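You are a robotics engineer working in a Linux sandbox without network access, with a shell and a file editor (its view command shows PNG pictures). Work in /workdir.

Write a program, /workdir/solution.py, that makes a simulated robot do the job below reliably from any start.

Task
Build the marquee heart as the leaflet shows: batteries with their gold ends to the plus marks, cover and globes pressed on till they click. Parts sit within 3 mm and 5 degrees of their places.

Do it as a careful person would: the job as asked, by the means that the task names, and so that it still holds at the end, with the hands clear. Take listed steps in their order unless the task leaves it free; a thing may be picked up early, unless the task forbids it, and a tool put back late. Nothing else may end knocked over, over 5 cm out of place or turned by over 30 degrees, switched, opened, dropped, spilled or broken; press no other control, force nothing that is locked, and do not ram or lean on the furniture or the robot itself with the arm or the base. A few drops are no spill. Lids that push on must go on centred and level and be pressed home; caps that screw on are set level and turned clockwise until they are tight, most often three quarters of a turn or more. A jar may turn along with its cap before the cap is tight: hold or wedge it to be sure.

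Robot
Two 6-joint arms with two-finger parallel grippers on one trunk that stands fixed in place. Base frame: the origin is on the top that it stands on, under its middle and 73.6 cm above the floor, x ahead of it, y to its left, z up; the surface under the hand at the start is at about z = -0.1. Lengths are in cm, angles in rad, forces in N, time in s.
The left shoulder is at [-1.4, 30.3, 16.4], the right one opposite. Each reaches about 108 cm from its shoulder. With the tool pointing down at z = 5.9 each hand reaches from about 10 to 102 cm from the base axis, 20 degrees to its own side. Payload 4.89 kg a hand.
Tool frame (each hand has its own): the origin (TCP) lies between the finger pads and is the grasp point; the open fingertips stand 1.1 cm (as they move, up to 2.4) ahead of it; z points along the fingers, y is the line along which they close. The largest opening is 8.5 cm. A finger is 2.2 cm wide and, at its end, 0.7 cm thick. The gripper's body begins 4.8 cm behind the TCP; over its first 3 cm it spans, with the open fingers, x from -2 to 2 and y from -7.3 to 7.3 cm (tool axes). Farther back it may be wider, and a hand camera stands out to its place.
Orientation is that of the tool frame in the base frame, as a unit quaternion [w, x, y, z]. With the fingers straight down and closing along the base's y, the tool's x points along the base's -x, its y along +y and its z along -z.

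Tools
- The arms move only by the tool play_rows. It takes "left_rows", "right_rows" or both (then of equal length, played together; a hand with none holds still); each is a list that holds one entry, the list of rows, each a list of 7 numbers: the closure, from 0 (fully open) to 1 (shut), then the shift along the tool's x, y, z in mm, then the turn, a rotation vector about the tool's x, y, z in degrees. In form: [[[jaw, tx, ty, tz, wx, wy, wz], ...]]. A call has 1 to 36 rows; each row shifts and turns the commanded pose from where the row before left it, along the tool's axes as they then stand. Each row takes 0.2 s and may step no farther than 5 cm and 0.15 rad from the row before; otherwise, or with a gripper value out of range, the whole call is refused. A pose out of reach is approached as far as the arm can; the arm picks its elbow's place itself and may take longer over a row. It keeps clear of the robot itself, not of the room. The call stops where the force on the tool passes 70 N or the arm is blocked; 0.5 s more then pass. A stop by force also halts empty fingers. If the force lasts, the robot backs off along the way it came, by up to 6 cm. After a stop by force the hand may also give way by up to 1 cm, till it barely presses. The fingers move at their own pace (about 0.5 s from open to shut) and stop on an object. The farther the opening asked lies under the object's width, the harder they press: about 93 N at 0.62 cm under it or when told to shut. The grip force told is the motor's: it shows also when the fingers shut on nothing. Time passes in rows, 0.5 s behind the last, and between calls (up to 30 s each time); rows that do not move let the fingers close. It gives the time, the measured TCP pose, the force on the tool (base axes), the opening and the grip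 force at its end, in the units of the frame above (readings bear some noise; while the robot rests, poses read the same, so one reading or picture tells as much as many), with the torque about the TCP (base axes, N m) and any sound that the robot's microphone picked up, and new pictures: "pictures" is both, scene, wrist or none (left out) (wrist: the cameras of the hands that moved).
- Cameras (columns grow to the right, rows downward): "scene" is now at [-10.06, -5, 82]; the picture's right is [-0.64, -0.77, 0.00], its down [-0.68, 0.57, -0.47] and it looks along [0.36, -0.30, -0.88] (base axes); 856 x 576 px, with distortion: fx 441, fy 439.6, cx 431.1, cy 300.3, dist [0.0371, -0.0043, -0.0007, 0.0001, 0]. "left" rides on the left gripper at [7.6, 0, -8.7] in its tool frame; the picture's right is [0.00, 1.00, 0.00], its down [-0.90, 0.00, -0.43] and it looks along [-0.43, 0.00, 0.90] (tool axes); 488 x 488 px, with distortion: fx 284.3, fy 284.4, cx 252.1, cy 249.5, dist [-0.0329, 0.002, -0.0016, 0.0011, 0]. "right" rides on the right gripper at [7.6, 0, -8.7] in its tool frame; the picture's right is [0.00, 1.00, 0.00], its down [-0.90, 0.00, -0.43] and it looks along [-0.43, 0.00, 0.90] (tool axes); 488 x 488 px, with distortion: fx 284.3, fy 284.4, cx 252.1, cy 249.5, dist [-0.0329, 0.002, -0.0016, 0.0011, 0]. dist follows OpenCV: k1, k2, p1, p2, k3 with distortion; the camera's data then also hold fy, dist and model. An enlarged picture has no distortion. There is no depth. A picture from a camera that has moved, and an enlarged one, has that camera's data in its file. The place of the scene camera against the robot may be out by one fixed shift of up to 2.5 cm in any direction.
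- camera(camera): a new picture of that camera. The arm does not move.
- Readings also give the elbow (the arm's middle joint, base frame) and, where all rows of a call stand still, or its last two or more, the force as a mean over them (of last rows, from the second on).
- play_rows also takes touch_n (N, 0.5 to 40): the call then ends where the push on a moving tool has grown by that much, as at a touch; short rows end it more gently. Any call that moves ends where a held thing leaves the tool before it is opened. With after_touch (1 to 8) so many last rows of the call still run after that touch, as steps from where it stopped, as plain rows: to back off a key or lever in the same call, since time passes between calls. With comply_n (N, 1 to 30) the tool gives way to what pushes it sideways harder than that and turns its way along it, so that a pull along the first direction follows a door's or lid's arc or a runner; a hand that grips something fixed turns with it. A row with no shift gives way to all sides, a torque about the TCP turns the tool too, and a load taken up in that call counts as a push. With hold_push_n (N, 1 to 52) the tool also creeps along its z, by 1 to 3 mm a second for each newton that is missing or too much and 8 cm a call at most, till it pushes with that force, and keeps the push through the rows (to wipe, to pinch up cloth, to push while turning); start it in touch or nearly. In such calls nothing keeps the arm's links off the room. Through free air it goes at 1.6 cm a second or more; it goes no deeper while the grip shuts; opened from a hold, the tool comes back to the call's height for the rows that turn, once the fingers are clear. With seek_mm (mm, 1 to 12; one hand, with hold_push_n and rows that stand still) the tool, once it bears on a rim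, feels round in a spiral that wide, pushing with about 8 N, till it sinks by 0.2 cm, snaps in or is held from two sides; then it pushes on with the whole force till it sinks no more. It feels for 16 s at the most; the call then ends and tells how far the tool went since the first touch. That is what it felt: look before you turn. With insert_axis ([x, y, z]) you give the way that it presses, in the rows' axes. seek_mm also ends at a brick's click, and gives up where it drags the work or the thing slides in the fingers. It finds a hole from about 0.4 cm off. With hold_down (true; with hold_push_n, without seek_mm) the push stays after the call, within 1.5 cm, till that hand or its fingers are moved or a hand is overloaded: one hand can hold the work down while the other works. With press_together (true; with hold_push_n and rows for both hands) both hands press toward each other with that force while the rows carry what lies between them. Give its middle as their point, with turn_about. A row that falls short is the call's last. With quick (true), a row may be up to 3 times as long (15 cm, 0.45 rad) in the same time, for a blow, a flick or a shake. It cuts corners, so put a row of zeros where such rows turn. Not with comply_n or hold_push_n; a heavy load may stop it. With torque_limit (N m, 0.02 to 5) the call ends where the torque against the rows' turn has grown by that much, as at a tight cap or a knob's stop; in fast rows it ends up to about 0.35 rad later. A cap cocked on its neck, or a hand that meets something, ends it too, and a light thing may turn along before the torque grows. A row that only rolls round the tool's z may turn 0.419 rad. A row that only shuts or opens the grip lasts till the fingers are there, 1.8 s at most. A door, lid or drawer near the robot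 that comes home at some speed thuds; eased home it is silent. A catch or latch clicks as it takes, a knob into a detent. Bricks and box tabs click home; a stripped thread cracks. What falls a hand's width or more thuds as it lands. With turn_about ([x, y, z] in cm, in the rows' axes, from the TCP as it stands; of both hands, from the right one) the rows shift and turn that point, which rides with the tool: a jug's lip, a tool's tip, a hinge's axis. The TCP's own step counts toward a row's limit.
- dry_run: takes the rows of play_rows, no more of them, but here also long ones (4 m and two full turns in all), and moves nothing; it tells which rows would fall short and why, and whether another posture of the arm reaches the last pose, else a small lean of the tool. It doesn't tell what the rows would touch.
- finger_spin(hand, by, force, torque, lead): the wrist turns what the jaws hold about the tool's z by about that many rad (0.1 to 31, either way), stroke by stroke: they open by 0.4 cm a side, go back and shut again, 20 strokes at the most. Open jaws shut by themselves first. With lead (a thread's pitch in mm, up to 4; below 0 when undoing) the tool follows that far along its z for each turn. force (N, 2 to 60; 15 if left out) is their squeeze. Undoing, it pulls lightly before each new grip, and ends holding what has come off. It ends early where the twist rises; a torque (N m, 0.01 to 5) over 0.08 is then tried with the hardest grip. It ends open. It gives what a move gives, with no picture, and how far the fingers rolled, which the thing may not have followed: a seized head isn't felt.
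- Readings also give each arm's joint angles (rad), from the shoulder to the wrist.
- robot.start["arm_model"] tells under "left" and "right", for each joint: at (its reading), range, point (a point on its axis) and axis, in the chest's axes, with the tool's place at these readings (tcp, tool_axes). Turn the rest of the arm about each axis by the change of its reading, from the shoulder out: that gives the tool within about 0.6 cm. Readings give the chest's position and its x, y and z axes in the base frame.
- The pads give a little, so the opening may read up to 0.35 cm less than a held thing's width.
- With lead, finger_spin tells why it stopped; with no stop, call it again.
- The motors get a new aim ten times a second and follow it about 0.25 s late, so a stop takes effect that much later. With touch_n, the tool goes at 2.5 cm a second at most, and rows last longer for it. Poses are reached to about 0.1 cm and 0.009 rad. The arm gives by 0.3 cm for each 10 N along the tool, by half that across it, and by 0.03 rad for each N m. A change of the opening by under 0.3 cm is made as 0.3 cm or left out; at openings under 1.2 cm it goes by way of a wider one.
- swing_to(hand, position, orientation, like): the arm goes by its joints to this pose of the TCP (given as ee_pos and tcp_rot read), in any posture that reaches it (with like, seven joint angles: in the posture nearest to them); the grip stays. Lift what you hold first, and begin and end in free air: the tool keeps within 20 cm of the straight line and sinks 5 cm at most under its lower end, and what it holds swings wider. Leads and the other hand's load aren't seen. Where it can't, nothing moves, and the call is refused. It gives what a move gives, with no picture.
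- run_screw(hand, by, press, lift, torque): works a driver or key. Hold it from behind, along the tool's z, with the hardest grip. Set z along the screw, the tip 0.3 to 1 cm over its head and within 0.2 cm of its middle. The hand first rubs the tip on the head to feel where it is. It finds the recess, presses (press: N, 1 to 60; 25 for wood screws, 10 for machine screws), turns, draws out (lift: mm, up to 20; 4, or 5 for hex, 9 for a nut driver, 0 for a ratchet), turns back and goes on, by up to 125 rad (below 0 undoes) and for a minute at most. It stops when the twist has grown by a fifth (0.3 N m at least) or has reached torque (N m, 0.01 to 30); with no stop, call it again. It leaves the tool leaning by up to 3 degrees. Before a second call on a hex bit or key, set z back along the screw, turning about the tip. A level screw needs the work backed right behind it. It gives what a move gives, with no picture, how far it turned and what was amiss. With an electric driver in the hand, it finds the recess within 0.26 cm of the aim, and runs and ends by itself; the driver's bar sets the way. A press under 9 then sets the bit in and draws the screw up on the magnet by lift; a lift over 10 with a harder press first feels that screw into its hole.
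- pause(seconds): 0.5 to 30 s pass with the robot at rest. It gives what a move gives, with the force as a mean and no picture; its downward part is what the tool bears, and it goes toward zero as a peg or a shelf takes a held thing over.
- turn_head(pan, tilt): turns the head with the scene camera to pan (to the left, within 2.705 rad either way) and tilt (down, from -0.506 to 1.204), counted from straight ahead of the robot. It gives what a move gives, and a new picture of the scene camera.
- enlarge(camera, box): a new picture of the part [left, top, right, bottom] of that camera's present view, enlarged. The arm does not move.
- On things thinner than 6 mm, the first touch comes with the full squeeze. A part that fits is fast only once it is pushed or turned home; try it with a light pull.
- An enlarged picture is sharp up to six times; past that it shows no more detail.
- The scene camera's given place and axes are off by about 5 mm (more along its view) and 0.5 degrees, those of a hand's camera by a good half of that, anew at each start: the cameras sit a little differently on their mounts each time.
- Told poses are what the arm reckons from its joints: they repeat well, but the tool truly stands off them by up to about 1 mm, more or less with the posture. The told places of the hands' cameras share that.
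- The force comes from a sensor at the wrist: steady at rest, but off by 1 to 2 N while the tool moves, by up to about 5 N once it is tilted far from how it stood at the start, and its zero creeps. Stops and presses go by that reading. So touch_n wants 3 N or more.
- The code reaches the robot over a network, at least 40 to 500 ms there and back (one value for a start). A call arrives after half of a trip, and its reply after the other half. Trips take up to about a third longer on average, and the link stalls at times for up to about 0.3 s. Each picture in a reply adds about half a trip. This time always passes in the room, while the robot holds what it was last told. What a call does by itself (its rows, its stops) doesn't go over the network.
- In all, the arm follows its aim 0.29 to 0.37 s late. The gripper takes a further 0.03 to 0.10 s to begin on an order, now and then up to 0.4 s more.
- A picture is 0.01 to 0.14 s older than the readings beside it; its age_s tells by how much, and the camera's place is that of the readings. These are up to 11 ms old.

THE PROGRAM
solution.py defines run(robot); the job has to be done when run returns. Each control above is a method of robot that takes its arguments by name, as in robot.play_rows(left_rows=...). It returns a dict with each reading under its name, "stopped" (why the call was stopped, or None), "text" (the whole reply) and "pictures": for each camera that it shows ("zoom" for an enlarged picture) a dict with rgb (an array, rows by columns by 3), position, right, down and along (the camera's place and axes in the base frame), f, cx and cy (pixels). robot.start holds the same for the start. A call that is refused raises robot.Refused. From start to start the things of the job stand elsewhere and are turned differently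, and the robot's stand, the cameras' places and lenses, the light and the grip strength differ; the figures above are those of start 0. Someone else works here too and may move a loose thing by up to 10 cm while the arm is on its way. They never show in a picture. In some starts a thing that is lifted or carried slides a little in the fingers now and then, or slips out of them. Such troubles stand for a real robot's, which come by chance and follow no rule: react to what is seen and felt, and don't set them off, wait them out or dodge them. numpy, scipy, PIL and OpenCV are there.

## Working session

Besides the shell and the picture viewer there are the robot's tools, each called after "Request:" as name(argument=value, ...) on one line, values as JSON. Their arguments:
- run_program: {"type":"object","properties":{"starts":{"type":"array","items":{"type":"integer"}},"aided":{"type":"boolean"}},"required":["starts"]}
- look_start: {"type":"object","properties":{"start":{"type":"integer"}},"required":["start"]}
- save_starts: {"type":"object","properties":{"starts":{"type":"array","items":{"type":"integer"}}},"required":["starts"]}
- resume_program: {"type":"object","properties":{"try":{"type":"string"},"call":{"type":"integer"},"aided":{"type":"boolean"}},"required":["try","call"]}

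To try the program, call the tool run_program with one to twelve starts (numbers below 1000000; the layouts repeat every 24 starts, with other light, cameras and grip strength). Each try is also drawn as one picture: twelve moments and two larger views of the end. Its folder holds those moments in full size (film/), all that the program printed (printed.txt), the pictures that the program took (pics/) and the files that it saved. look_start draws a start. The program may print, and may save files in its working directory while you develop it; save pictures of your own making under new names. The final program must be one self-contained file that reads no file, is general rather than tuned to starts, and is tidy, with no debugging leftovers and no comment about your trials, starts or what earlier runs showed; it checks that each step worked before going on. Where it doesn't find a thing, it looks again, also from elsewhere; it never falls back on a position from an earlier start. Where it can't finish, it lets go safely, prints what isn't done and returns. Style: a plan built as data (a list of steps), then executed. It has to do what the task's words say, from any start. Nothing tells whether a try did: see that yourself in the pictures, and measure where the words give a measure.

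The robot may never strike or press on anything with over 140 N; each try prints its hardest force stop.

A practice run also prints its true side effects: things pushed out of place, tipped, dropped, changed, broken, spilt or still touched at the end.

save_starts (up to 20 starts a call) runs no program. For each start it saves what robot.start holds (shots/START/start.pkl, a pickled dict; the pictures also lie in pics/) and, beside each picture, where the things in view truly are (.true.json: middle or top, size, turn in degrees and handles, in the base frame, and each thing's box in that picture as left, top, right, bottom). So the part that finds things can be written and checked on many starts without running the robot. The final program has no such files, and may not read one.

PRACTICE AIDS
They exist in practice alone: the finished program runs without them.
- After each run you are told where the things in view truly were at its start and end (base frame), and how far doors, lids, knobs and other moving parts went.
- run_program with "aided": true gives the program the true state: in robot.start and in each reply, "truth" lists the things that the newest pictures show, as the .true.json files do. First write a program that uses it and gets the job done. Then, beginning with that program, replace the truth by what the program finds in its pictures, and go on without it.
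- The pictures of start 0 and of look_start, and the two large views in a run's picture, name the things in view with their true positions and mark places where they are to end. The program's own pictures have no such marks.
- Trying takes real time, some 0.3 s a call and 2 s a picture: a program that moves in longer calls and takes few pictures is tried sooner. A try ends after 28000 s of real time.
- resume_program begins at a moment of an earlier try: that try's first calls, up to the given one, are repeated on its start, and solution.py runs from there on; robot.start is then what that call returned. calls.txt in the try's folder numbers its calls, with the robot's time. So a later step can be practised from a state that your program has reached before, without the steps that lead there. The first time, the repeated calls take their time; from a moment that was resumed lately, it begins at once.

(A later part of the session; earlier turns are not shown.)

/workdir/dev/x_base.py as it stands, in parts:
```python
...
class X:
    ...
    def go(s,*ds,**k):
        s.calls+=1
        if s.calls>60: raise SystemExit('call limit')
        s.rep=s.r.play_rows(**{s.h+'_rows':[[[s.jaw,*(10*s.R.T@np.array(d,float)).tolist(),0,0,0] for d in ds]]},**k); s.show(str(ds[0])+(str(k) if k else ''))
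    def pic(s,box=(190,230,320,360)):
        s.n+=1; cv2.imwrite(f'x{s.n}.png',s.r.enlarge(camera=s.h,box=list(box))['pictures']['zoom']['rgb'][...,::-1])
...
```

Request:
run_program(starts=[31,35,36,37,38,41,43,44,45,47])

```text
start 31: the program ran to its end; ended at 1120 s after 862 calls; force stops 0; side effects: none; picture: runs/024_start31/film.png
truly, at the start (base frame, cm): heart face middle [35.1, -16.0, 2.3], turned -102.0 degrees; battery middle [13.9, -59.1, 1.2], turned 167.0 degrees; battery middle [24.7, -66.0, 1.2], turned 58.0 degrees; battery cover middle [7.5, -70.8, 0.0], turned 89.0 degrees; bulb globe middle [37.2, -84.8, 1.5], turned 85.0 degrees; bulb globe middle [40.4, -71.4, 1.5], turned -41.0 degrees; bulb globe middle [34.8, -71.9, 1.5], turned -15.0 degrees; bulb globe middle [42.1, -88.2, 1.5], turned 99.0 degrees; bulb globe middle [26.3, -71.9, 1.5], turned -43.0 degrees; bulb globe middle [20.6, -92.4, 0.7], turned -95.0 degrees; bulb globe middle [26.4, -90.9, 1.5], turned 86.0 degrees; bulb globe middle [44.1, -84.0, 0.7], turned 169.0 degrees; bulb globe middle [24.4, -84.8, 1.5], turned -57.0 degrees; bulb globe middle [33.9, -64.9, 1.5], turned 98.0 degrees; blue shorts middle [14.4, 13.8, 2.7], its own corners (two of the hem, then the upper outer ends) [[10.1, 15.6, -0.3], [10.1, 2.8, -0.3], [20.9, 1.3, 0.2], [24.6, 14.1, -0.2]], the middle of its top edge [16.2, 5.9, -0.3], 19% lying open
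truly, at the end (base frame, cm): heart face middle [30.2, -50.1, 5.3], turned -95.0 degrees; bulb globe middle [35.0, -59.9, 5.7], turned 59.0 degrees; bulb globe middle [30.0, -58.1, 5.7], turned 58.0 degrees; bulb globe middle [26.4, -53.7, 5.7], turned 24.0 degrees; bulb globe middle [38.9, -46.1, 5.7], turned 68.0 degrees; bulb globe middle [27.2, -45.7, 5.7], turned -16.0 degrees; bulb globe middle [38.0, -55.5, 5.7], turned -128.0 degrees; bulb globe middle [36.8, -41.3, 5.7], turned -84.0 degrees; bulb globe middle [31.6, -42.1, 5.7], turned 102.0 degrees; bulb globe middle [35.6, -50.5, 5.7], turned -87.0 degrees; bulb globe middle [22.8, -49.3, 5.7], turned -8.0 degrees; blue shorts middle [14.4, 13.8, 2.7], its own corners (two of the hem, then the upper outer ends) [[10.1, 15.6, -0.3], [10.1, 2.8, -0.3], [20.9, 1.3, 0.2], [24.6, 14.1, -0.2]], the middle of its top edge [16.2, 5.9, -0.3], 19% lying open
battery 2: the right arm stopped short: stopped in row 3 (right hand): the held thing left the tool; the commanded pose is now the measured one
The marquee heart is built.
END calls 862 t 1120 cpu 67

start 35: the program ran to its end; ended at 973 s after 634 calls; force stops 0; side effects: none; picture: runs/024_start35/film.png
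truly, at the start (base frame, cm): heart face middle [34.4, -14.7, 2.1], turned 172.0 degrees; battery middle [20.9, -75.6, 0.8], turned -67.0 degrees; battery middle [30.6, -67.0, 0.8], turned -93.0 degrees; battery cover middle [13.6, -67.5, 0.2], turned -48.0 degrees; bulb globe middle [31.3, -82.5, 1.1], turned 31.0 degrees; bulb globe middle [34.9, -65.4, 1.4], turned -92.0 degrees; bulb globe middle [36.8, -70.3, 1.1], turned 132.0 degrees; bulb globe middle [46.9, -88.2, 1.1], turned -169.0 degrees; bulb globe middle [46.9, -50.0, 1.1], turned 93.0 degrees; bulb globe middle [48.2, -83.7, 1.1], turned 71.0 degrees; bulb globe middle [42.7, -88.3, 1.1], turned -146.0 degrees; bulb globe middle [51.7, -80.9, 0.2], turned -42.0 degrees; bulb globe middle [35.0, -93.4, 0.3], turned -107.0 degrees; bulb globe middle [40.4, -64.1, 1.1], turned 83.0 degrees; heart shell middle [33.7, -47.8, 2.5], turned -92.0 degrees; project board middle [33.4, -47.8, 0.2], turned -92.0 degrees
truly, at the end (base frame, cm): heart face middle [33.8, -47.8, 4.9], turned -91.0 degrees; bulb globe middle [39.3, -47.9, 5.3], turned 105.0 degrees; bulb globe middle [26.4, -47.7, 5.3], turned -93.0 degrees; bulb globe middle [30.5, -43.7, 5.3], turned -82.0 degrees; bulb globe middle [34.3, -55.9, 5.3], turned 33.0 degrees; bulb globe middle [30.4, -51.8, 5.3], turned 24.0 degrees; bulb globe middle [42.3, -43.3, 5.3], turned 172.0 degrees; bulb globe middle [39.4, -57.3, 5.3], turned 83.0 degrees; bulb globe middle [42.1, -52.7, 5.3], turned 65.0 degrees; bulb globe middle [39.8, -38.6, 5.3], turned 60.0 degrees; bulb globe middle [34.6, -39.8, 5.3], turned -93.0 degrees; blue shorts middle [13.8, 14.6, 2.4], its own corners (two of the hem, then the upper outer ends) [[9.3, 16.1, -0.7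], [10.2, 3.4, -0.7], [21.1, 2.7, -0.2], [23.9, 15.6, -0.5]], the middle of its top edge [16.1, 6.9, -0.7], 19% lying open
The marquee heart is built.
END calls 634 t 973 cpu 73

start 36: the program ran to its end; ended at 964 s after 651 calls; force stops 0; side effects: none; picture: runs/024_start36/film.png
truly, at the start (base frame, cm): heart face middle [34.0, -18.2, 2.5], turned -165.0 degrees; battery middle [20.8, -65.0, 1.2], turned 38.0 degrees; battery middle [35.7, -65.6, 1.2], turned -128.0 degrees; battery cover middle [26.1, -83.0, 1.0], turned -174.0 degrees; bulb globe middle [44.1, -78.2, 1.5], turned -87.0 degrees; bulb globe middle [50.7, -53.1, 1.5], turned 38.0 degrees; bulb globe middle [42.3, -69.6, 1.5], turned -17.0 degrees; bulb globe middle [43.0, -87.6, 1.5], turned -140.0 degrees; bulb globe middle [47.5, -64.9, 1.5], turned -106.0 degrees; bulb globe middle [54.5, -86.7, 0.6], turned 45.0 degrees; bulb globe middle [48.2, -76.1, 1.5], turned -111.0 degrees; bulb globe middle [31.5, -90.4, 0.6], turned -86.0 degrees; bulb globe middle [32.9, -73.1, 1.5], turned -10.0 degrees; bulb globe middle [42.9, -61.5, 1.5], turned -2.0 degrees
truly, at the end (base frame, cm): heart face middle [36.7, -47.0, 5.3], turned -90.0 degrees; bulb globe middle [42.1, -47.0, 5.7], turned 89.0 degrees; bulb globe middle [29.3, -46.9, 5.7], turned -4.0 degrees; bulb globe middle [33.3, -51.0, 5.7], turned 54.0 degrees; bulb globe middle [37.3, -55.0, 5.7], turned -35.0 degrees; bulb globe middle [42.4, -56.3, 5.7], turned 86.0 degrees; bulb globe middle [45.0, -42.3, 5.7], turned 19.0 degrees; bulb globe middle [42.5, -37.6, 5.7], turned -94.0 degrees; bulb globe middle [45.0, -51.7, 5.7], turned -92.0 degrees; bulb globe middle [33.3, -42.9, 5.7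], turned -49.0 degrees; bulb globe middle [37.3, -38.9, 5.7], turned -72.0 degrees; blue shorts middle [15.2, 15.1, 2.8], its own corners (two of the hem, then the upper outer ends) [[10.7, 16.5, -0.2], [11.9, 3.8, -0.2], [22.8, 3.3, 0.2], [25.3, 16.3, -0.1]], the middle of its top edge [17.7, 7.4, -0.2], 19% lying open
yellow globe 2: the yellow globe is no longer where it was measured
The marquee heart is built.
END calls 651 t 964 cpu 63

start 37: the program ran to its end; ended at 1822 s after 1118 calls; force stops 0; side effects: none; picture: runs/024_start37/film.png
truly, at the start (base frame, cm): heart face middle [26.9, -19.6, 2.5], turned -129.0 degrees; battery middle [15.6, -66.9, 1.5], turned 141.0 degrees; battery middle [27.4, -63.6, 1.5], turned -171.0 degrees; battery cover middle [14.9, -82.1, 1.2], turned -29.0 degrees; bulb globe middle [23.9, -78.1, 1.8], turned -4.0 degrees; bulb globe middle [41.4, -67.2, 1.8], turned 149.0 degrees; bulb globe middle [45.0, -45.1, 1.8], turned -85.0 degrees; bulb globe middle [48.1, -81.9, 0.8], turned 81.0 degrees; bulb globe middle [28.5, -67.7, 1.8], turned 109.0 degrees; bulb globe middle [35.2, -72.9, 1.8], turned -39.0 degrees; bulb globe middle [42.2, -91.2, 1.8], turned -96.0 degrees; bulb globe middle [35.8, -96.3, 0.8], turned 28.0 degrees; bulb globe middle [25.3, -92.2, 0.9], turned -131.0 degrees; bulb globe middle [36.3, -66.2, 1.8], turned 81.0 degrees; blue shorts middle [13.6, 14.6, 3.0], its own corners (two of the hem, then the upper outer ends) [[9.2, 16.3, 0.0], [9.5, 3.5, 0.0], [20.4, 2.3, 0.5], [23.7, 15.1, 0.1]], the middle of its top edge [15.6, 6.7, 0.0], 19% lying open
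truly, at the end (base frame, cm): heart face middle [24.7, -77.2, 6.3], turned -82.0 degrees; bulb globe middle [20.8, -73.7, 6.9], turned 9.0 degrees; bulb globe middle [24.2, -69.1, 6.8], turned -77.0 degrees; bulb globe middle [31.8, -85.6, 6.5], turned 115.0 degrees; bulb globe middle [33.7, -80.7, 6.4], turned 42.0 degrees; bulb globe middle [22.0, -81.6, 6.9], turned 42.0 degrees; bulb globe middle [26.6, -85.0, 6.7], turned 74.0 degrees; bulb globe middle [29.1, -67.1, 6.6], turned -103.0 degrees; bulb globe middle [32.3, -71.3, 6.5], turned 86.0 degrees; bulb globe middle [30.1, -76.4, 6.5], turned -112.0 degrees; bulb globe middle [17.4, -78.2, 7.0], turned 33.0 degrees; heart shell middle [24.6, -77.2, 3.9], turned -82.0 degrees; blue shorts middle [13.6, 14.6, 3.0], its own corners (two of the hem, then the upper outer ends) [[9.2, 16.3, 0.0], [9.5, 3.5, 0.0], [20.4, 2.3, 0.5], [23.7, 15.1, 0.1]], the middle of its top edge [15.6, 6.7, 0.0], 19% lying open
the last look: the shell does not fit its pictures
white globe 1: no white globe lies where one was seen
white globe 1: the right hand cannot look at the white globe
white globe 1: no white globe lies where one was seen
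white globe 1: the white globe has not taken its seat
white globe 1: the white globe has not taken its seat
white globe 1: the white globe is no longer where it was measured
white globe 1: the right hand cannot look at the white globe
white globe 1: no white globe lies where one was seen
white globe 1: no white globe lies where one was seen
white globe 1: no white globe lies where one was seen
white globe 1: no white globe lies where one was seen
white globe 1: no white globe lies where one was seen
white globe 1: no white globe lies where one was seen
white globe 1: no white globe lies where one was seen
white globe 1: no white globe lies where one was seen
white globe 1: no white globe lies where one was seen
white globe 1: no white globe lies where one was seen
Not done: white globe 1, white globe 2, white globe 3, white globe 4, white globe 5, yellow globe 1, yellow globe 2, yellow globe 5
END calls 1118 t 1822 cpu 201

start 38: the program ran to its end; ended at 1300 s after 756 calls; force stops 1, the hardest at 70 N; side effects: none; picture: runs/024_start38/film.png
truly, at the start (base frame, cm): heart face middle [31.5, -9.8, 1.9], turned 174.0 degrees; battery middle [6.9, -73.6, -0.1], turned 53.0 degrees; battery middle [24.2, -63.1, 0.8], turned -95.0 degrees; battery cover middle [16.4, -69.8, 0.5], turned 10.0 degrees; bulb globe middle [28.0, -68.2, 1.1], turned 160.0 degrees; bulb globe middle [33.1, -59.4, 1.1], turned -114.0 degrees; bulb globe middle [43.7, -66.7, 1.1], turned 116.0 degrees; bulb globe middle [35.6, -65.5, 1.1], turned -87.0 degrees; bulb globe middle [28.2, -72.4, 1.1], turned -152.0 degrees; bulb globe middle [43.7, -82.9, 1.1], turned -96.0 degrees; bulb globe middle [24.1, -83.0, 1.1], turned -163.0 degrees; bulb globe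 middle [48.3, -80.2, 0.2], turned -8.0 degrees; bulb globe middle [39.9, -62.6, 1.4], turned -95.0 degrees
truly, at the end (base frame, cm): heart face middle [33.1, -44.3, 4.9], turned -96.0 degrees; bulb globe middle [29.3, -48.0, 5.3], turned 20.0 degrees; bulb globe middle [34.5, -36.4, 5.3], turned -93.0 degrees; bulb globe middle [37.9, -54.2, 5.3], turned -140.0 degrees; bulb globe middle [32.9, -52.4, 5.3], turned 17.0 degrees; bulb globe middle [30.1, -40.1, 5.3], turned -81.0 degrees; bulb globe middle [25.7, -43.7, 5.3], turned -35.0 degrees; bulb globe middle [38.5, -44.9, 5.3], turned 80.0 degrees; bulb globe middle [40.9, -49.9, 5.3], turned -109.0 degrees; bulb globe middle [39.7, -35.6, 5.3], turned 0.0 degrees; bulb globe middle [41.8, -40.5, 5.3], turned 49.0 degrees; blue shorts middle [17.3, 19.4, 2.4], its own corners (two of the hem, then the upper outer ends) [[13.0, 21.2, -0.7], [13.0, 8.4, -0.7], [23.8, 6.9, -0.2], [27.5, 19.7, -0.5]], the middle of its top edge [19.2, 11.5, -0.7], 19% lying open
white globe 2: the white globe is no longer where it was measured
yellow globe 1: the right arm stopped short: stopped in row 1 (right hand): the force on the tool passed its limit at 70 N (the readings are from after the stop); the commanded pose is now the measured one
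The marquee heart is built.
END calls 756 t 1300 cpu 90

start 41: the program ran to its end; ended at 1058 s after 814 calls; force stops 0; side effects: none; picture: runs/024_start41/film.png
truly, at the start (base frame, cm): heart face middle [30.6, -13.9, 2.5], turned -3.0 degrees; battery middle [21.2, -57.4, 1.2], turned 53.0 degrees; battery middle [32.7, -64.4, 1.2], turned 72.0 degrees; battery cover middle [32.3, -87.6, 0.9], turned -35.0 degrees; bulb globe middle [57.1, -68.5, 0.8], turned -101.0 degrees; bulb globe middle [50.5, -57.7, 1.5], turned -94.0 degrees; bulb globe middle [44.1, -62.4, 1.5], turned -81.0 degrees; bulb globe middle [36.9, -72.4, 1.5], turned -63.0 degrees; bulb globe middle [50.3, -67.0, 1.5], turned -4.0 degrees; bulb globe middle [44.0, -83.5, 1.5], turned -78.0 degrees; bulb globe middle [43.8, -75.4, 1.5], turned -109.0 degrees; bulb globe middle [45.3, -90.6, 0.6], turned -124.0 degrees; bulb globe middle [57.7, -81.0, 0.6], turned -1.0 degrees; bulb globe middle [49.5, -42.3, 1.5], turned -85.0 degrees; heart shell middle [36.4, -46.0, 2.9], turned -88.0 degrees; project board middle [36.1, -46.0, 0.6], turned -88.0 degrees
truly, at the end (base frame, cm): heart face middle [36.6, -46.0, 5.3], turned -88.0 degrees; bulb globe middle [42.6, -55.2, 5.7], turned 56.0 degrees; bulb globe middle [36.9, -38.0, 5.7], turned -86.0 degrees; bulb globe middle [33.0, -42.1, 5.7], turned -47.0 degrees; bulb globe middle [37.4, -54.0, 5.7], turned 36.0 degrees; bulb globe middle [33.3, -50.2, 5.7], turned 26.0 degrees; bulb globe middle [45.0, -50.5, 5.7], turned -143.0 degrees; bulb globe middle [41.9, -45.9, 5.7], turned 75.0 degrees; bulb globe middle [44.7, -41.0, 5.7], turned -113.0 degrees; bulb globe middle [42.0, -36.5, 5.7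], turned 117.0 degrees; bulb globe middle [29.1, -46.3, 5.7], turned -3.0 degrees; blue shorts middle [12.2, 14.9, 2.8], its own corners (two of the hem, then the upper outer ends) [[7.7, 16.1, -0.3], [9.5, 3.5, -0.3], [20.4, 3.5, 0.2], [22.2, 16.6, -0.1]], the middle of its top edge [15.1, 7.3, -0.3], 19% lying open
The marquee heart is built.
END calls 814 t 1058 cpu 55

start 43: the program ran to its end; ended at 1058 s after 739 calls; force stops 0; side effects: none; picture: runs/024_start43/film.png
truly, at the start (base frame, cm): heart face middle [31.2, -15.0, 2.3], turned 14.0 degrees; battery middle [20.4, -84.1, 1.0], turned -23.0 degrees; battery middle [21.4, -62.0, 1.0], turned -96.0 degrees; battery cover middle [16.3, -70.5, 0.8], turned 98.0 degrees; bulb globe middle [31.0, -87.0, 0.4], turned 160.0 degrees; bulb globe middle [42.7, -52.7, 1.3], turned -172.0 degrees; bulb globe middle [35.3, -65.7, 1.3], turned -51.0 degrees; bulb globe middle [27.9, -73.9, 1.3], turned -16.0 degrees; bulb globe middle [26.5, -59.0, 1.3], turned -4.0 degrees; bulb globe middle [46.1, -67.8, 0.4], turned -34.0 degrees; bulb globe middle [22.0, -77.9, 1.3], turned -74.0 degrees; bulb globe middle [36.2, -85.8, 1.3], turned -28.0 degrees; bulb globe middle [32.3, -57.7, 1.3], turned 54.0 degrees
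truly, at the end (base frame, cm): heart face middle [30.6, -43.4, 5.1], turned -97.0 degrees; bulb globe middle [35.9, -44.0, 5.5], turned -85.0 degrees; bulb globe middle [23.2, -42.5, 5.5], turned -17.0 degrees; bulb globe middle [27.6, -39.0, 5.5], turned -87.0 degrees; bulb globe middle [30.3, -51.4, 5.5], turned 53.0 degrees; bulb globe middle [26.7, -47.0, 5.5], turned 19.0 degrees; bulb globe middle [38.3, -49.1, 5.5], turned -124.0 degrees; bulb globe middle [37.4, -34.8, 5.5], turned 102.0 degrees; bulb globe middle [32.1, -35.5, 5.5], turned -83.0 degrees; bulb globe middle [35.2, -53.3, 5.5], turned 89.0 degrees; bulb globe middle [39.4, -39.6, 5.5], turned -59.0 degrees; blue shorts middle [15.8, 20.6, 2.6], its own corners (two of the hem, then the upper outer ends) [[11.5, 22.5, -0.5], [11.3, 9.7, -0.5], [22.1, 8.0, 0.0], [25.9, 20.8, -0.3]], the middle of its top edge [17.5, 12.7, -0.5], 18% lying open
battery 2: the right arm stopped short: stopped in row 3 (right hand): the held thing left the tool; the commanded pose is now the measured one
white globe 3: the right hand has no room to grip the white globe
The marquee heart is built.
END calls 739 t 1058 cpu 76

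start 44: the program ran to its end; ended at 1374 s after 970 calls; force stops 0; side effects: none; picture: runs/024_start44/film.png
truly, at the start (base frame, cm): heart face middle [30.0, -17.2, 1.8], turned -14.0 degrees; battery middle [33.3, -63.8, 0.7], turned 67.0 degrees; battery cover middle [24.0, -77.7, 0.4], turned -63.0 degrees; bulb globe middle [35.6, -85.4, 1.0], turned -86.0 degrees; bulb globe middle [46.3, -59.4, 1.0], turned -25.0 degrees; bulb globe middle [50.7, -63.3, 1.0], turned -170.0 degrees; bulb globe middle [56.5, -84.0, 0.1], turned 67.0 degrees; bulb globe middle [37.8, -65.0, 1.0], turned 0.0 degrees; bulb globe middle [50.2, -67.4, 1.0], turned -1.0 degrees; bulb globe middle [42.3, -90.7, 0.0], turned 160.0 degrees; bulb globe middle [50.5, -82.1, 1.0], turned -117.0 degrees; bulb globe middle [55.7, -80.0, 0.1], turned 92.0 degrees; bulb globe middle [51.7, -52.9, 1.0], turned 172.0 degrees; blue shorts middle [11.5, 15.3, 2.2], its own corners (two of the hem, then the upper outer ends) [[7.0, 16.4, -0.8], [9.0, 3.8, -0.8], [19.9, 4.0, -0.3], [21.5, 17.2, -0.7]], the middle of its top edge [14.6, 7.8, -0.8], 19% lying open
truly, at the end (base frame, cm): heart face middle [36.9, -45.2, 4.7], turned -88.0 degrees; bulb globe middle [42.3, -45.0, 5.2], turned -75.0 degrees; bulb globe middle [45.0, -40.1, 5.2], turned 57.0 degrees; bulb globe middle [33.3, -41.4, 5.2], turned -79.0 degrees; bulb globe middle [45.4, -49.6, 5.2], turned -27.0 degrees; bulb globe middle [33.7, -49.4, 5.2], turned 59.0 degrees; bulb globe middle [37.9, -53.2, 5.2], turned 71.0 degrees; bulb globe middle [43.0, -54.3, 5.2], turned -60.0 degrees; bulb globe middle [37.2, -37.2, 5.2], turned -48.0 degrees; bulb globe middle [42.2, -35.6, 5.2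], turned 164.0 degrees; bulb globe middle [29.5, -45.5, 5.2], turned 86.0 degrees; blue shorts middle [11.5, 15.3, 2.2], its own corners (two of the hem, then the upper outer ends) [[7.0, 16.4, -0.8], [9.0, 3.8, -0.8], [19.9, 4.0, -0.3], [21.5, 17.2, -0.7]], the middle of its top edge [14.6, 7.8, -0.8], 19% lying open
battery 1: the right arm stopped short: stopped in row 3 (right hand): the held thing left the tool; the commanded pose is now the measured one
white globe 5: the right hand has no room to grip the white globe
white globe 5: the fingers met something beside the white globe
white globe 5: the white globe has not taken its seat
white globe 5: no white globe lies where one was seen
yellow globe 3: the right arm stopped short: out of reach
freeing the hand: the right arm stopped short: out of reach
freeing the hand: the right arm stopped short: out of reach
freeing the hand: the right arm stopped short: out of reach
The marquee heart is built.
END calls 970 t 1374 cpu 125

start 45: the program ran to its end; ended at 1161 s after 733 calls; force stops 0; side effects: none; picture: runs/024_start45/film.png
truly, at the start (base frame, cm): heart face middle [31.3, -14.7, 2.4], turned -130.0 degrees; battery middle [6.2, -66.1, 0.3], turned -28.0 degrees; battery middle [30.6, -61.4, 1.1], turned -171.0 degrees; battery cover middle [31.3, -77.2, 0.9], turned 53.0 degrees; bulb globe middle [41.6, -71.6, 1.4], turned 41.0 degrees; bulb globe middle [49.9, -48.3, 1.4], turned 45.0 degrees; bulb globe middle [34.4, -68.5, 1.4], turned 86.0 degrees; bulb globe middle [42.4, -78.4, 1.4], turned -58.0 degrees; bulb globe middle [45.5, -60.5, 1.4], turned 71.0 degrees; bulb globe middle [46.3, -76.7, 1.4], turned -79.0 degrees; bulb globe middle [54.5, -83.8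, 0.5], turned -19.0 degrees; bulb globe middle [41.3, -84.6, 1.4], turned 36.0 degrees; bulb globe middle [33.4, -84.6, 1.4], turned 95.0 degrees; bulb globe middle [41.0, -63.5, 1.4], turned 104.0 degrees
truly, at the end (base frame, cm): heart face middle [36.0, -45.8, 5.2], turned -88.0 degrees; bulb globe middle [32.5, -41.9, 5.7], turned -81.0 degrees; bulb globe middle [28.6, -46.0, 5.7], turned -13.0 degrees; bulb globe middle [32.7, -49.9, 5.7], turned 35.0 degrees; bulb globe middle [44.4, -50.4, 5.7], turned -115.0 degrees; bulb globe middle [41.4, -45.7, 5.7], turned -81.0 degrees; bulb globe middle [36.5, -37.8, 5.7], turned 162.0 degrees; bulb globe middle [41.6, -36.3, 5.7], turned -155.0 degrees; bulb globe middle [44.2, -40.9, 5.7], turned 138.0 degrees; bulb globe middle [41.9, -55.1, 5.7], turned 82.0 degrees; bulb globe middle [36.8, -53.8, 5.7], turned 33.0 degrees; blue shorts middle [12.6, 15.5, 2.7], its own corners (two of the hem, then the upper outer ends) [[8.1, 16.8, -0.3], [9.7, 4.1, -0.3], [20.6, 4.0, 0.2], [22.6, 17.1, -0.2]], the middle of its top edge [15.4, 7.9, -0.3], 19% lying open
The marquee heart is built.
END calls 733 t 1160 cpu 61

start 47: the program ran to its end; ended at 1545 s after 759 calls; force stops 0; side effects: none; picture: runs/024_start47/film.png
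truly, at the start (base frame, cm): heart face middle [29.6, -16.8, 2.4], turned -143.0 degrees; battery middle [13.2, -53.2, 0.2], turned 93.0 degrees; battery middle [40.5, -63.0, 1.1], turned -94.0 degrees; battery cover middle [14.0, -79.2, 0.9], turned 117.0 degrees; bulb globe middle [25.8, -84.1, 1.4], turned -143.0 degrees; bulb globe middle [44.7, -57.4, 1.4], turned -149.0 degrees; bulb globe middle [28.9, -61.9, 1.4], turned 163.0 degrees; bulb globe middle [47.6, -77.5, 0.7], turned -169.0 degrees; bulb globe middle [37.1, -67.8, 1.4], turned -90.0 degrees; bulb globe middle [33.9, -91.9, 0.5], turned -132.0 degrees; bulb globe middle [33.8, -82.0, 1.4], turned -157.0 degrees; bulb globe middle [40.7, -87.0, 1.4], turned -22.0 degrees; bulb globe middle [25.8, -78.8, 1.4], turned -175.0 degrees; bulb globe middle [34.2, -62.5, 1.4], turned -147.0 degrees
truly, at the end (base frame, cm): heart face middle [29.6, -16.8, 2.4], turned -143.0 degrees; battery middle [13.2, -53.2, 0.2], turned 93.0 degrees; battery middle [30.7, -45.8, 1.9], turned -93.0 degrees; battery cover middle [14.0, -79.2, 0.9], turned 117.0 degrees; bulb globe middle [26.0, -84.3, 1.4], turned -53.0 degrees; bulb globe middle [44.9, -57.6, 1.4], turned -60.0 degrees; bulb globe middle [29.0, -61.6, 1.4], turned 73.0 degrees; bulb globe middle [47.6, -77.5, 0.7], turned -169.0 degrees; bulb globe middle [32.9, -71.7, 1.4], turned -138.0 degrees; bulb globe middle [33.9, -91.9, 0.5], turned -132.0 degrees; bulb globe middle [33.9, -82.2, 1.4], turned -67.0 degrees; bulb globe middle [40.8, -86.8, 1.4], turned 68.0 degrees; bulb globe middle [25.8, -79.1, 1.4], turned -85.0 degrees; bulb globe middle [34.3, -62.7, 1.4], turned -57.0 degrees; blue shorts middle [14.9, 18.4, 2.4], its own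 corners (two of the hem, then the upper outer ends) [[9.7, 20.2, -0.4], [7.9, 6.2, -0.4], [18.9, 4.6, 0.0], [24.4, 16.7, -0.3]], the middle of its top edge [15.0, 10.0, -0.4], 19% lying open
battery 2: the right hand has no room to grip the battery
battery 2: the right hand has no room to grip the battery
battery 2: the right hand has no room to grip the battery
battery 2: the right hand has no room to grip the battery
battery 2: the right hand has no room to grip the battery
battery 2: the right hand has no room to grip the battery
battery 2: no battery lies where one was seen
battery 2: no battery lies where one was seen
battery 2: the right hand has no room to grip the battery
battery 2: no battery lies where one was seen
battery 2: the right hand cannot look at the battery
battery 2: the right hand has no room to grip the battery
battery 2: no battery lies where one was seen
battery 2: no battery lies where one was seen
battery 2: no battery lies where one was seen
battery 2: no battery lies where one was seen
battery 2: the right hand has no room to grip the battery
battery 2: the right hand has no room to grip the battery
battery 2: the right hand cannot look at the battery
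battery 2: the right hand cannot look at the battery
Not done: battery 2, the cover, the face, white globe 1, white globe 2, white globe 3, white globe 4, white globe 5, yellow globe 1, yellow globe 2, yellow globe 3, yellow globe 4, yellow globe 5
END calls 759 t 1545 cpu 322
```

```bash
cd /workdir && mkdir -p bak/024 && cp src/* bak/024/ && python3 dev/sm.py 024 200 | cut -c1-330; grep -n "^==\|^[a-z]" runs/024_start37/log.txt | head -20
```

```text
31 (L7) calls 862 t 1120 cpu 67 last yg5 snaps 13 setdown 6 home wg1,wg2,wg3,wg4,wg5,yg1,yg2,yg3,yg4,yg5 F 48 worst 0.18 | 
     b2:[call 83 play_rows] ['stopped in row 3 (right hand): the held thing left the tool; the commanded pose is now the measured one'] 
     !battery 2: the right arm stopped short: stopped in row 3
35 (L11) calls 634 t 973 cpu 73 last yg5 snaps 13 setdown 5 home b1,b2 F 27 worst 0.34 | :shell#5(0.54) b1:inspect#66(0.69,0.34,0d) b2:inspect#120(0.64,0.28,0d) yg5:touch*2#612 
     !The marquee heart is built.
36 (L12) calls 651 t 964 cpu 63 last yg5 snaps 13 setdown 6 home b2 F 25 worst 0.07 | :shell#5(0.64) wg2:touch*2#248 yg2:pick#468(0.13,0.00,0d) 
     !yellow globe 2: the yellow globe is no longer where it was measured yg4:check_g#556(1.00,0.30,2d) 
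     !The marquee heart is built.
37 (L13) calls 1118 t 1822 cpu 201 last wg1 snaps 13 setdown 9 home wg1,wg1,wg1,wg1 F 46 worst 0.84 | :shell#5(0.60) b1:check_g#54(0.91,0.18,2d) b1:touch*3#55 b2:pick#87(0.88,0.25,2d) b2:check_g#92(0.91,0.08,5d) wg3:study#245(0.40,0.07,14d) wg4:check_g#306(0.83,0.28,9d) wg4:touch*3#329 yg2:touch*10#49
38 (L14) calls 756 t 1300 cpu 90 last yg5 snaps 13 setdown 8 home b1,b2 F 27 worst 0.45 | b1:check_g#54(1.00,0.15,3d) b1:inspect#69(0.71,0.35,2d) b2:study#95(0.45,0.32,7d) b2:inspect#123(0.69,0.45,0d) wg2:pick#274(0.23,0.01,1d) 
     !white globe 2: the white globe is no longer where it wa
41 (L17) calls 814 t 1058 cpu 55 last yg5 snaps 13 setdown 4 home b1,wg1,wg2,wg3,wg4,wg5,yg1,yg2,yg3,yg4,yg5 F 46 worst 0.26 | b1:pick#43(0.92,0.30,2d) b1:inspect#64(0.70,0.26,0d) wg2:inspect#284(0.97,0.15,0d) wg4:inspect#415(0.93,0.16,0d) yg2:inspect#619(1.00,0.14,0d) yg4:inspect#727(0.99,0.16,0d) yg5:inspect#784(1.00,0.15,0
43 (L19) calls 739 t 1058 cpu 76 last yg5 snaps 13 setdown 5 home b2,c,wg1,yg2 F 44 worst 0.30 | :shell#5(0.52) b2:study#74(0.32,0.45,16d) 
     b2:[call 83 play_rows] ['stopped in row 3 (right hand): the held thing left the tool; the commanded pose is now the measured one'] 
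     !battery 2: the
44 (L20) calls 970 t 1374 cpu 125 last yg5 snaps 13 setdown 13 home b1,b2,wg1,wg5,wg5,yg3 F 35 worst 0.55 | :shell#5(0.54) 
     b1:[call 47 play_rows] ['stopped in row 3 (right hand): the held thing left the tool; the commanded pose is now the measured one'] 
     !battery 1: the right arm stopped short: s
45 (L21) calls 733 t 1160 cpu 61 last yg5 snaps 13 setdown 5 home b2,c,wg5,yg1,yg4,yg5 F 44 worst 0.15 | :shell#5(0.57) wg4:touch*3#331 wg5:check_g#367(0.95,0.35,8d) wg5:inspect#401(0.97,0.15,0d) yg1:touch*2#484 yg1:inspect#500(1.00,0.14,0d) yg4:touch*4#630 
     !The marquee heart is built.
47 (L23) calls 759 t 1545 cpu 322 last b2 snaps 1 setdown 0 home  F 13 worst 0.05 | :shell#5(0.56) 
     !battery 2: the right hand has no room to grip the battery 
     !battery 2: the right hand has no room to grip the battery 
     !battery 2: the right hand has no room to grip th
4:== battery 1 call 38 t 63 cpu 10
18:== battery 2 call 79 t 122 cpu 11
30:== the cover call 114 t 174 cpu 15
41:== the face call 146 t 220 cpu 16
51:== white globe 1 call 177 t 269 cpu 18
62:== white globe 2 call 209 t 318 cpu 21
73:== white globe 3 call 242 t 384 cpu 23
90:== white globe 4 call 293 t 476 cpu 33
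108:== white globe 5 call 351 t 569 cpu 40
119:== yellow globe 1 call 387 t 624 cpu 43
145:== yellow globe 2 call 480 t 783 cpu 54
166:== yellow globe 3 call 539 t 873 cpu 57
177:== yellow globe 4 call 571 t 926 cpu 59
193:== yellow globe 5 call 622 t 1015 cpu 64
212:the last look: the shell does not fit its pictures
242:== battery 1 call 767 t 1206 cpu 72
243:== battery 2 call 767 t 1206 cpu 72
244:== the cover call 767 t 1206 cpu 72
245:== the face call 767 t 1206 cpu 72
246:== white globe 1 call 767 t 1206 cpu 72
```

```bash
cd /workdir && sed -n 119,262p runs/024_start37/log.txt | cut -c1-190
```

```text
== yellow globe 1 call 387 t 624 cpu 43
  390 study yellow globe 0.95 at [  6.21 -17.14   1.05] moved [-0. -0.  0.] 11.2deg tilt 90
  394 grip right yaw -69 lean 45 roll 0 w 2.76 open 3.96 cost 2.60
  395 pick yellow globe 1.00 at [  6.24 -17.23   1.04] moved [ 0.03 -0.09 -0.01] 0.1deg tilt 90
  400 check_grip yellow globe 1.00 at [-0.36  0.02  1.85] moved [0.11 0.02 0.07] 8.5deg tilt 89
  400 SET DOWN
  409 study yellow globe 1.00 at [ 12.05 -17.41   1.1 ] moved [ 0.   -0.    0.02] 0.7deg tilt 90
  414 grip right yaw -30 lean 18 roll 0 w 2.10 open 3.30 cost 2.26
  415 pick yellow globe 0.93 at [ 12.05 -17.37   1.09] moved [ 0.    0.04 -0.  ] 0.3deg tilt 90
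  420 check_grip yellow globe 1.00 at [-0.21  0.    1.8 ] moved [-0.    0.    0.01] 1.2deg tilt 89
  420 SET DOWN
  429 study yellow globe 1.00 at [  5.94 -23.34   1.11] moved [-0.   -0.    0.01] 3.0deg tilt 90
  434 grip right yaw 141 lean 35 roll 0 w 2.10 open 3.30 cost 1.95
  435 pick yellow globe 1.00 at [  5.88 -23.26   1.11] moved [-0.06  0.08  0.  ] 1.7deg tilt 91
  440 check_grip yellow globe 1.00 at [-0.37  0.    1.87] moved [0.04 0.   0.03] 2.3deg tilt 89
  440 SET DOWN
  450 study yellow globe 1.00 at [ -3.67 -31.08   1.05] moved [-0.   -0.    0.01] 4.2deg tilt 90
  454 grip right yaw -85 lean 50 roll 0 w 2.10 open 3.30 cost 0.70
  455 pick yellow globe 1.00 at [ -3.67 -31.1    1.04] moved [-0.   -0.03 -0.01] 0.5deg tilt 90
  460 check_grip yellow globe 1.00 at [-0.45  0.    1.85] moved [0.02 0.   0.02] 0.5deg tilt 89
  462 check_grip yellow globe 0.93 at [-0.46 -0.    1.84] moved [-0.01 -0.   -0.  ] 0.7deg tilt 1
  463 insert yaw -175 lean -40 roll -0 gap 2.05
    touch True [0.   0.   0.16]
   [call 468 play_rows] ['heard: snap']
    press 0.16 0.14/7N(2,1) 0.10/15N(7,2) 0.01/20N(5,2) 0.02/5N(4,1)
  475 inspect yellow globe 0.99 at [-7.99 -0.    5.44] moved [ 0.01 -0.    0.01] 0.5deg tilt 0
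== yellow globe 2 call 480 t 783 cpu 54
  483 study yellow globe 1.00 at [-11.66 -34.13   1.02] moved [-0. -0.  0.] 7.5deg tilt 90
  487 grip right yaw -75 lean 50 roll 0 w 2.10 open 3.30 cost 0.71
  488 pick yellow globe 1.00 at [-11.66 -34.14   1.02] moved [ 0.   -0.01 -0.  ] 0.7deg tilt 90
  493 check_grip yellow globe 0.97 at [-0.42 -0.    1.86] moved [ 0.05 -0.    0.04] 0.8deg tilt 90
  495 check_grip yellow globe 0.97 at [-0.42  0.    1.87] moved [-0.    0.    0.01] 0.2deg tilt 0
  496 insert yaw -134 lean -40 roll 1 gap 2.05
    touch True [0.   0.   0.57]
    touch True [-0.08 -0.09  0.68]
    touch True [0.08 0.09 0.56]
    touch True [ 0.09 -0.08  0.67]
    touch True [-0.09  0.08  0.58]
    touch True [-0.17 -0.18  0.82]
    touch True [0.17 0.18 0.84]
    touch True [ 0.   -0.21  0.92]
    touch True [-0.    0.21  0.67]
    touch True [-0.21 -0.    0.15]
   [call 529 play_rows] ['heard: snap']
    press 0.15 0.13/8N(2,0) 0.12/14N(4,4) 0.08/20N(5,2) 0.00/23N(6,1) 0.02/5N(4,1)
  536 follow_shell shell 0.99 [ 31.18 -48.8    0.76] moved [ 0.02 -0.06  0.  ] [-0.   0.  -0.1]
  535 inspect yellow globe 0.97 at [ 0.06 -8.04  5.46] moved [ 0.01 -0.    0.03] 0.1deg tilt 0
== yellow globe 3 call 539 t 873 cpu 57
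  542 study yellow globe 1.00 at [ -3.56 -37.13   1.06] moved [-0.    0.    0.01] 7.2deg tilt 90
  546 grip right yaw -67 lean 50 roll 0 w 2.10 open 3.30 cost 0.69
  547 pick yellow globe 1.00 at [ -3.55 -37.14   1.06] moved [ 0.01 -0.01 -0.  ] 0.5deg tilt 89
  552 check_grip yellow globe 1.00 at [-0.48  0.    1.82] moved [-0.01  0.   -0.  ] 0.2deg tilt 89
  555 check_grip yellow globe 1.00 at [-0.49  0.    1.81] moved [-0.01  0.   -0.01] 0.4deg tilt 0
  556 insert yaw 104 lean -39 roll 0 gap 2.05
    touch True [0.   0.   0.16]
   [call 561 play_rows] ['heard: snap']
    press 0.16 0.14/8N(1,1) 0.11/15N(2,2) 0.05/20N(2,2) 0.07/1N(4,1)
  567 inspect yellow globe 0.99 at [0.03 8.03 5.44] moved [-0.02 -0.01  0.01] 0.1deg tilt 0
== yellow globe 4 call 571 t 926 cpu 59
  574 study yellow globe 1.00 at [ 19.47 -31.23   0.12] moved [-0.   -0.    0.01] 10.1deg tilt 75
  578 grip right yaw 112 lean 35 roll 0 w 2.13 open 3.33 cost 1.78
  579 pick yellow globe 1.00 at [ 19.48 -31.22   0.12] moved [ 0.02  0.01 -0.  ] 0.5deg tilt 74
  584 check_grip yellow globe 0.92 at [-0.38 -0.    1.87] moved [ 0.03 -0.    0.03] 0.3deg tilt 74
  584 SET DOWN
  594 study yellow globe 1.00 at [ -3.62 -31.16   1.08] moved [-0.    0.    0.01] 7.6deg tilt 90
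  598 grip right yaw -51 lean 50 roll 0 w 2.10 open 3.30 cost 0.70
  599 pick yellow globe 1.00 at [ -3.6  -31.18   1.07] moved [ 0.02 -0.02 -0.01] 0.9deg tilt 89
  604 check_grip yellow globe 0.97 at [-0.49 -0.    1.82] moved [-0.02 -0.   -0.01] 0.8deg tilt 88
  606 check_grip yellow globe 0.97 at [-0.5  -0.    1.82] moved [-0.01  0.   -0.  ] 0.9deg tilt 1
  607 insert yaw 44 lean -38 roll -0 gap 2.05
    touch True [0.   0.   0.16]
   [call 612 play_rows] ['heard: snap']
    press 0.16 0.13/7N(1,2) 0.12/14N(4,2) 0.01/18N(3,2) 0.02/4N(2,1)
  618 inspect yellow globe 1.00 at [ 7.73 -4.71  5.47] moved [-0.02  0.03  0.04] 0.2deg tilt 0
== yellow globe 5 call 622 t 1015 cpu 64
  625 study yellow globe 1.00 at [  8.53 -46.55   0.15] moved [-0. -0.  0.] 6.6deg tilt 76
  629 grip right yaw 90 lean 45 roll 0 w 2.13 open 3.33 cost 1.53
  630 pick yellow globe 1.00 at [  8.53 -46.56   0.14] moved [ 0.   -0.01 -0.  ] 0.9deg tilt 75
  635 check_grip yellow globe 0.89 at [-0.65 -0.01  2.  ] moved [ 0.   -0.01  0.01] 0.6deg tilt 76
  638 check_grip yellow globe 0.92 at [-0.65 -0.01  2.  ] moved [-0.01 -0.   -0.01] 1.0deg tilt 1
  639 insert yaw 112 lean -31 roll 14 gap 2.13
    touch True [0.   0.   0.38]
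   [call 646 play_rows] ['heard: snap']
    press 0.38 0.28/4N(4,1) 0.15/7N(2,2) 0.13/13N(0,3) 0.10/20N(1,2) 0.02/24N(4,1) 0.03/2N(3,1)
  654 follow_shell shell 0.30 [ 31.27 -48.77   0.76] moved [ 0.08  0.03 -0.  ] [-0.    0.    1.83]
  653 inspect yellow globe 0.32 at [7.9  4.88 5.36] moved [ 0.15  0.14 -0.07] 4.8deg tilt 5
  661 follow_shell shell 0.29 [ 31.25 -48.77   0.76] moved [ 0.06  0.03 -0.  ] [0.   0.   1.82]
  660 inspect yellow globe 0.24 at [7.78 4.78 5.57] moved [0.03 0.04 0.14] 2.1deg tilt 2
  668 follow_shell shell 0.29 [ 31.25 -48.78   0.76] moved [ 0.05  0.01 -0.  ] [-0.    0.    1.85]
  667 inspect yellow globe 0.28 at [7.75 4.74 5.56] moved [-0.    0.    0.13] 2.2deg tilt 2
  673 follow_shell shell 0.22 [ 31.24 -48.82   0.71] moved [ 0.05 -0.03 -0.05] [0.   0.   1.53]
  682 find_shell shell 0.98 [ 32.17 -48.25   2.02] moved [0.21 0.03 1.62] [-0.02 -0.26 -1.09]
  685 calibrate shell 0.36 [ 32.17 -48.14   1.45] moved [ 0.01  0.11 -0.56] [ 0.1  -0.17  0.35]
the last look: the shell does not fit its pictures
  704 follow_shell shell 0.59 [ 32.13 -48.18   1.91] moved [-0.04  0.07 -0.1 ] [ 0.    0.   -0.11]
  704 review white globe 0.90 at [-4.06 -4.18  4.78] moved [-0.09 -0.17 -0.65] 6.3deg tilt 7
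  709 follow_shell shell 0.42 [ 32.18 -48.21   1.91] moved [ 0.05 -0.03 -0.  ] [ 0.    0.   -0.29]
  708 inspect white globe 0.95 at [-4.01 -4.18  4.7 ] moved [-0.04 -0.17 -0.73] 4.2deg tilt 4
  704 review white globe 0.85 at [-4.11  3.84  4.99] moved [-0.14 -0.17 -0.44] 15.1deg tilt 15
  717 follow_shell shell 0.57 [ 32.25 -48.23   1.92] moved [ 0.12 -0.05  0.  ] [ 0.   -0.    0.88]
  716 inspect white globe 0.88 at [-4.14  3.96  4.93] moved [-0.17 -0.05 -0.5 ] 3.8deg tilt 4
  704 review white globe 0.84 at [ 4.59 -0.15  5.39] moved [-0.26 -0.15 -0.04] 7.3deg tilt 8
  724 follow_shell shell 0.50 [ 32.12 -48.2    1.91] moved [-0.13  0.03 -0.  ] [ 0.   -0.   -0.91]
  723 inspect white globe 0.90 at [ 4.64 -0.14  5.34] moved [-0.21 -0.14 -0.09] 3.6deg tilt 4
  704 review white globe 0.94 at [ 4.83 -9.5   5.16] moved [-0.36 -0.15 -0.27] 2.9deg tilt 3
  731 follow_shell shell 0.44 [ 32.14 -48.27   1.91] moved [-0.11 -0.04 -0.  ] [ 0.   -0.    0.39]
  730 inspect white globe 0.91 at [ 4.88 -9.5   5.11] moved [-0.31 -0.15 -0.32] 4.0deg tilt 4
  704 review white globe 0.94 at [5.   9.18 5.65] moved [-0.19 -0.17  0.22] 3.4deg tilt 4
  739 follow_shell shell 0.53 [ 32.15 -48.27   1.91] moved [-0.1  -0.04 -0.  ] [ 0.   -0.    0.02]
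  738 inspect white globe 0.94 at [5.01 9.2  5.6 ] moved [-0.18 -0.15  0.17] 3.8deg tilt 4
  704 review yellow globe 0.93 at [-8.24 -0.01  4.59] moved [-0.24 -0.01 -0.84] 4.9deg tilt 5
  746 follow_shell shell 0.63 [ 32.12 -48.24   1.91] moved [-0.13 -0.   -0.  ] [ 0.   -0.   -0.44]
  745 inspect yellow globe 0.99 at [-8.09 -0.04  4.6 ] moved [-0.09 -0.04 -0.83] 4.1deg tilt 4
  704 review yellow globe 0.95 at [-0.1  -8.11  4.85] moved [-0.15 -0.07 -0.58] 15.0deg tilt 15
  752 follow_shell shell 0.55 [ 32.18 -48.27   1.91] moved [ 0.06 -0.03  0.  ] [ 0.   -0.    0.17]
  751 inspect yellow globe 0.97 at [-0.04 -8.1   4.84] moved [-0.09 -0.06 -0.59] 4.0deg tilt 4
  704 review yellow globe 0.94 at [-0.07  7.97  5.24] moved [-0.12 -0.07 -0.19] 3.4deg tilt 4
  704 review yellow globe 0.95 at [ 7.61 -4.84  5.41] moved [-0.14 -0.1  -0.02] 3.5deg tilt 4
  758 follow_shell shell 0.45 [ 32.15 -48.22   1.91] moved [0.03 0.01 0.  ] [ 0.   -0.   -0.52]
  757 inspect yellow globe 0.99 at [ 7.62 -4.79  5.38] moved [-0.13 -0.05 -0.05] 3.5deg tilt 4
  704 review yellow globe 0.96 at [7.62 4.64 5.65] moved [-0.13 -0.1   0.22] 2.7deg tilt 3
  764 follow_shell shell 0.82 [ 32.09 -48.27   1.91] moved [-0.03 -0.03 -0.  ] [ 0.   -0.   -0.32]
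  763 inspect yellow globe 0.97 at [7.62 4.73 5.65] moved [-0.13 -0.01  0.22] 3.6deg tilt 4
== battery 1 call 767 t 1206 cpu 72
== battery 2 call 767 t 1206 cpu 72
== the cover call 767 t 1206 cpu 72
== the face call 767 t 1206 cpu 72
== white globe 1 call 767 t 1206 cpu 72
  769 survey w[3, -12] w[-7, 4] w[-7, -5] w[4, 0] y[-2, -10] y[-11, -1] y[7, 5] leaflet [23.16  4.52 11.5 ]
  772 study white globe 0.94 at [ 4.71 -0.    5.31] moved [-0.    0.    0.01] 11.5deg tilt 4
  777 grip right yaw -160 lean 4 roll 0 w 2.10 open 3.30 cost 1.00
  778 pick white globe 0.95 at [ 4.73 -0.03  5.31] moved [ 0.02 -0.03 -0.  ] 0.3deg tilt 5
  783 check_grip white globe 0.96 at [-0.07  0.    1.61] moved [-0.02  0.   -0.02] 0.3deg tilt 5
  783 SET DOWN
  792 study white globe 0.24 at [-4.47  3.97  4.84] moved [-0.01  0.09  0.  ] 15.3deg tilt 135
  792 study white globe 0.23 at [-4.47  3.98  4.82] moved [-0.    0.02 -0.02] 1.2deg tilt 136
white globe 1: no white globe lies where one was seen
white globe 1: the right hand cannot look at the white globe
  805 study white globe 0.26 at [  3.37 -12.15   1.5 ] moved [-0.07 -0.21  0.28] 160.3deg tilt 36
  805 study white globe 0.28 at [  3.81 -12.67   0.89] moved [ 0.44 -0.53 -0.61] 69.1deg tilt 47
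white globe 1: no white globe lies where one was seen
  813 study white globe 0.99 at [ -4.   -30.95   4.74] moved [-0.  0. -0.] 11.1deg tilt 2
  817 grip right yaw 171 lean 2 roll 0 w 2.10 open 3.30 cost 0.00
  818 pick white globe 0.86 at [ -4.03 -30.94   4.76] moved [-0.03  0.01  0.01] 0.6deg tilt 3
```

```bash
cd /workdir && sed -n 638,655p runs/024_start37/calls.txt | tr '\n' ';'; cat dev/sf.py | head -30; python3 dev/sf.py 024_37 320 4 638 653 654 682
```

```text
638 1041.7 s enlarge;639 1043.0 s play_rows;640 1044.2 s play_rows;641 1047.0 s play_rows;642 1048.2 s play_rows;643 1049.3 s play_rows;644 1050.5 s play_rows;645 1051.6 s play_rows;646 1052.8 s play_rows;647 1053.9 s play_rows;648 1055.2 s play_rows;649 1057.1 s play_rows;650 1058.7 s play_rows;651 1059.0 s dry_run;652 1062.8 s play_rows;653 1063.2 s enlarge;654 1063.7 s enlarge;655 1065.8 s play_rows;# show fits: sf.py run size cols id id ...   (id: a fit or a view)
from L import *
d=sys.argv[1] if '/' in sys.argv[1] else glob.glob('runs/'+sys.argv[1].replace('_','_start'))[0]
K={k.name:k for k in KINDS}; ims=[];lab=[]
for i in sys.argv[4:]:
    fs=glob.glob(f'{d}/f{int(i):04d}*.pkl')
    if not fs: v=load(glob.glob(f'{d}/v{int(i):04d}*')[0]); ims.append(v.rgb); lab.append(v.file.split('/')[-1][1:-4]); continue
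    F=pickle.load(open(fs[0],'rb'))
    for j in F['ids']:
        v=load(glob.glob(f'{d}/v{j:04d}*')[0]); im=v.rgb.copy(); f=F['frame']
        for p in v.project(apply(f,middles(K[F['kind']].outline(apply(inverse(f),v.eye))))): cv2.circle(im,tuple(int(x*16) for x in p),24,(255,0,255),-1,cv2.LINE_AA,4)
        ims.append(im); lab.append(v.file.split('/')[-1][1:-4]+f" {F['share']:.2f}")
sheet(ims,'a',int(sys.argv[3]),int(sys.argv[2]),lab)
```

View /workdir/pics/a.png

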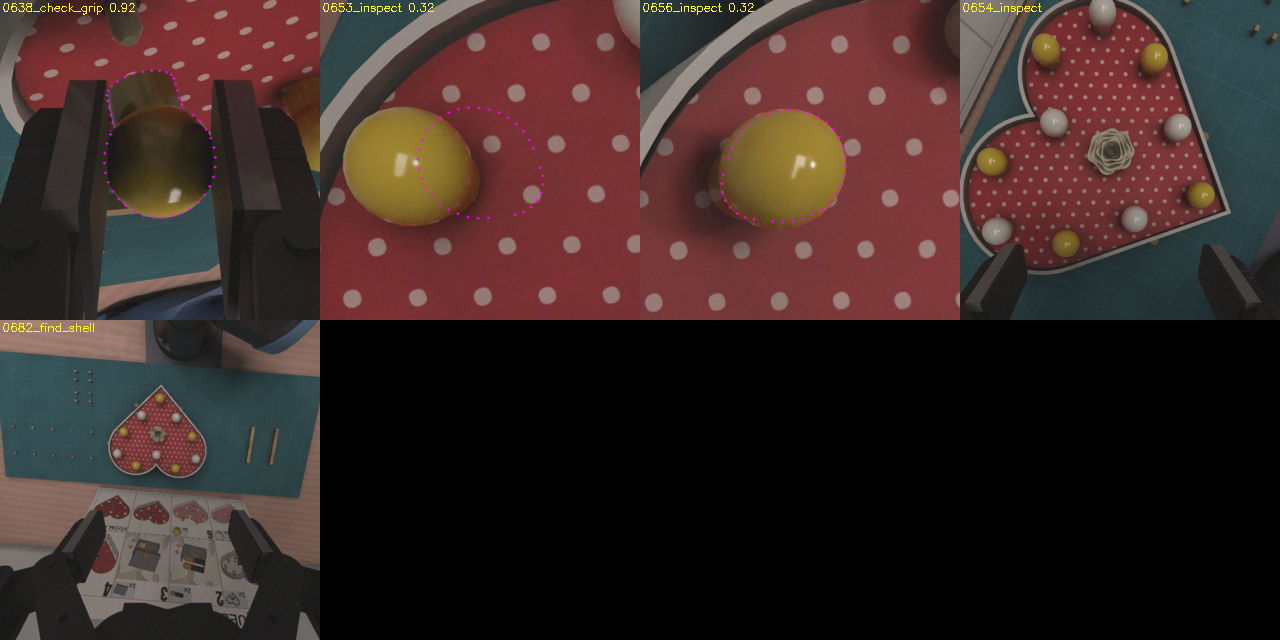

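```bash
cd /workdir && cp solution.py /tmp/sol_dbg.py && cat dev/x_base.py > solution.py && cat >> solution.py <<'P'

def run(robot):
    x=X(robot,'right',1.0); g=x.rep['right_finger_gap']; B=(120,170,390,440)
    x.pic(B)
    x.jaw=1-(g+.5)/8.5; x.go((0,0,0)); x.pic(B)
    for k in range(6):
        x.go((0,0,.4 if k<4 else 1.5))
        if k%2: x.pic(B)
P
```

```text
(no output)
```

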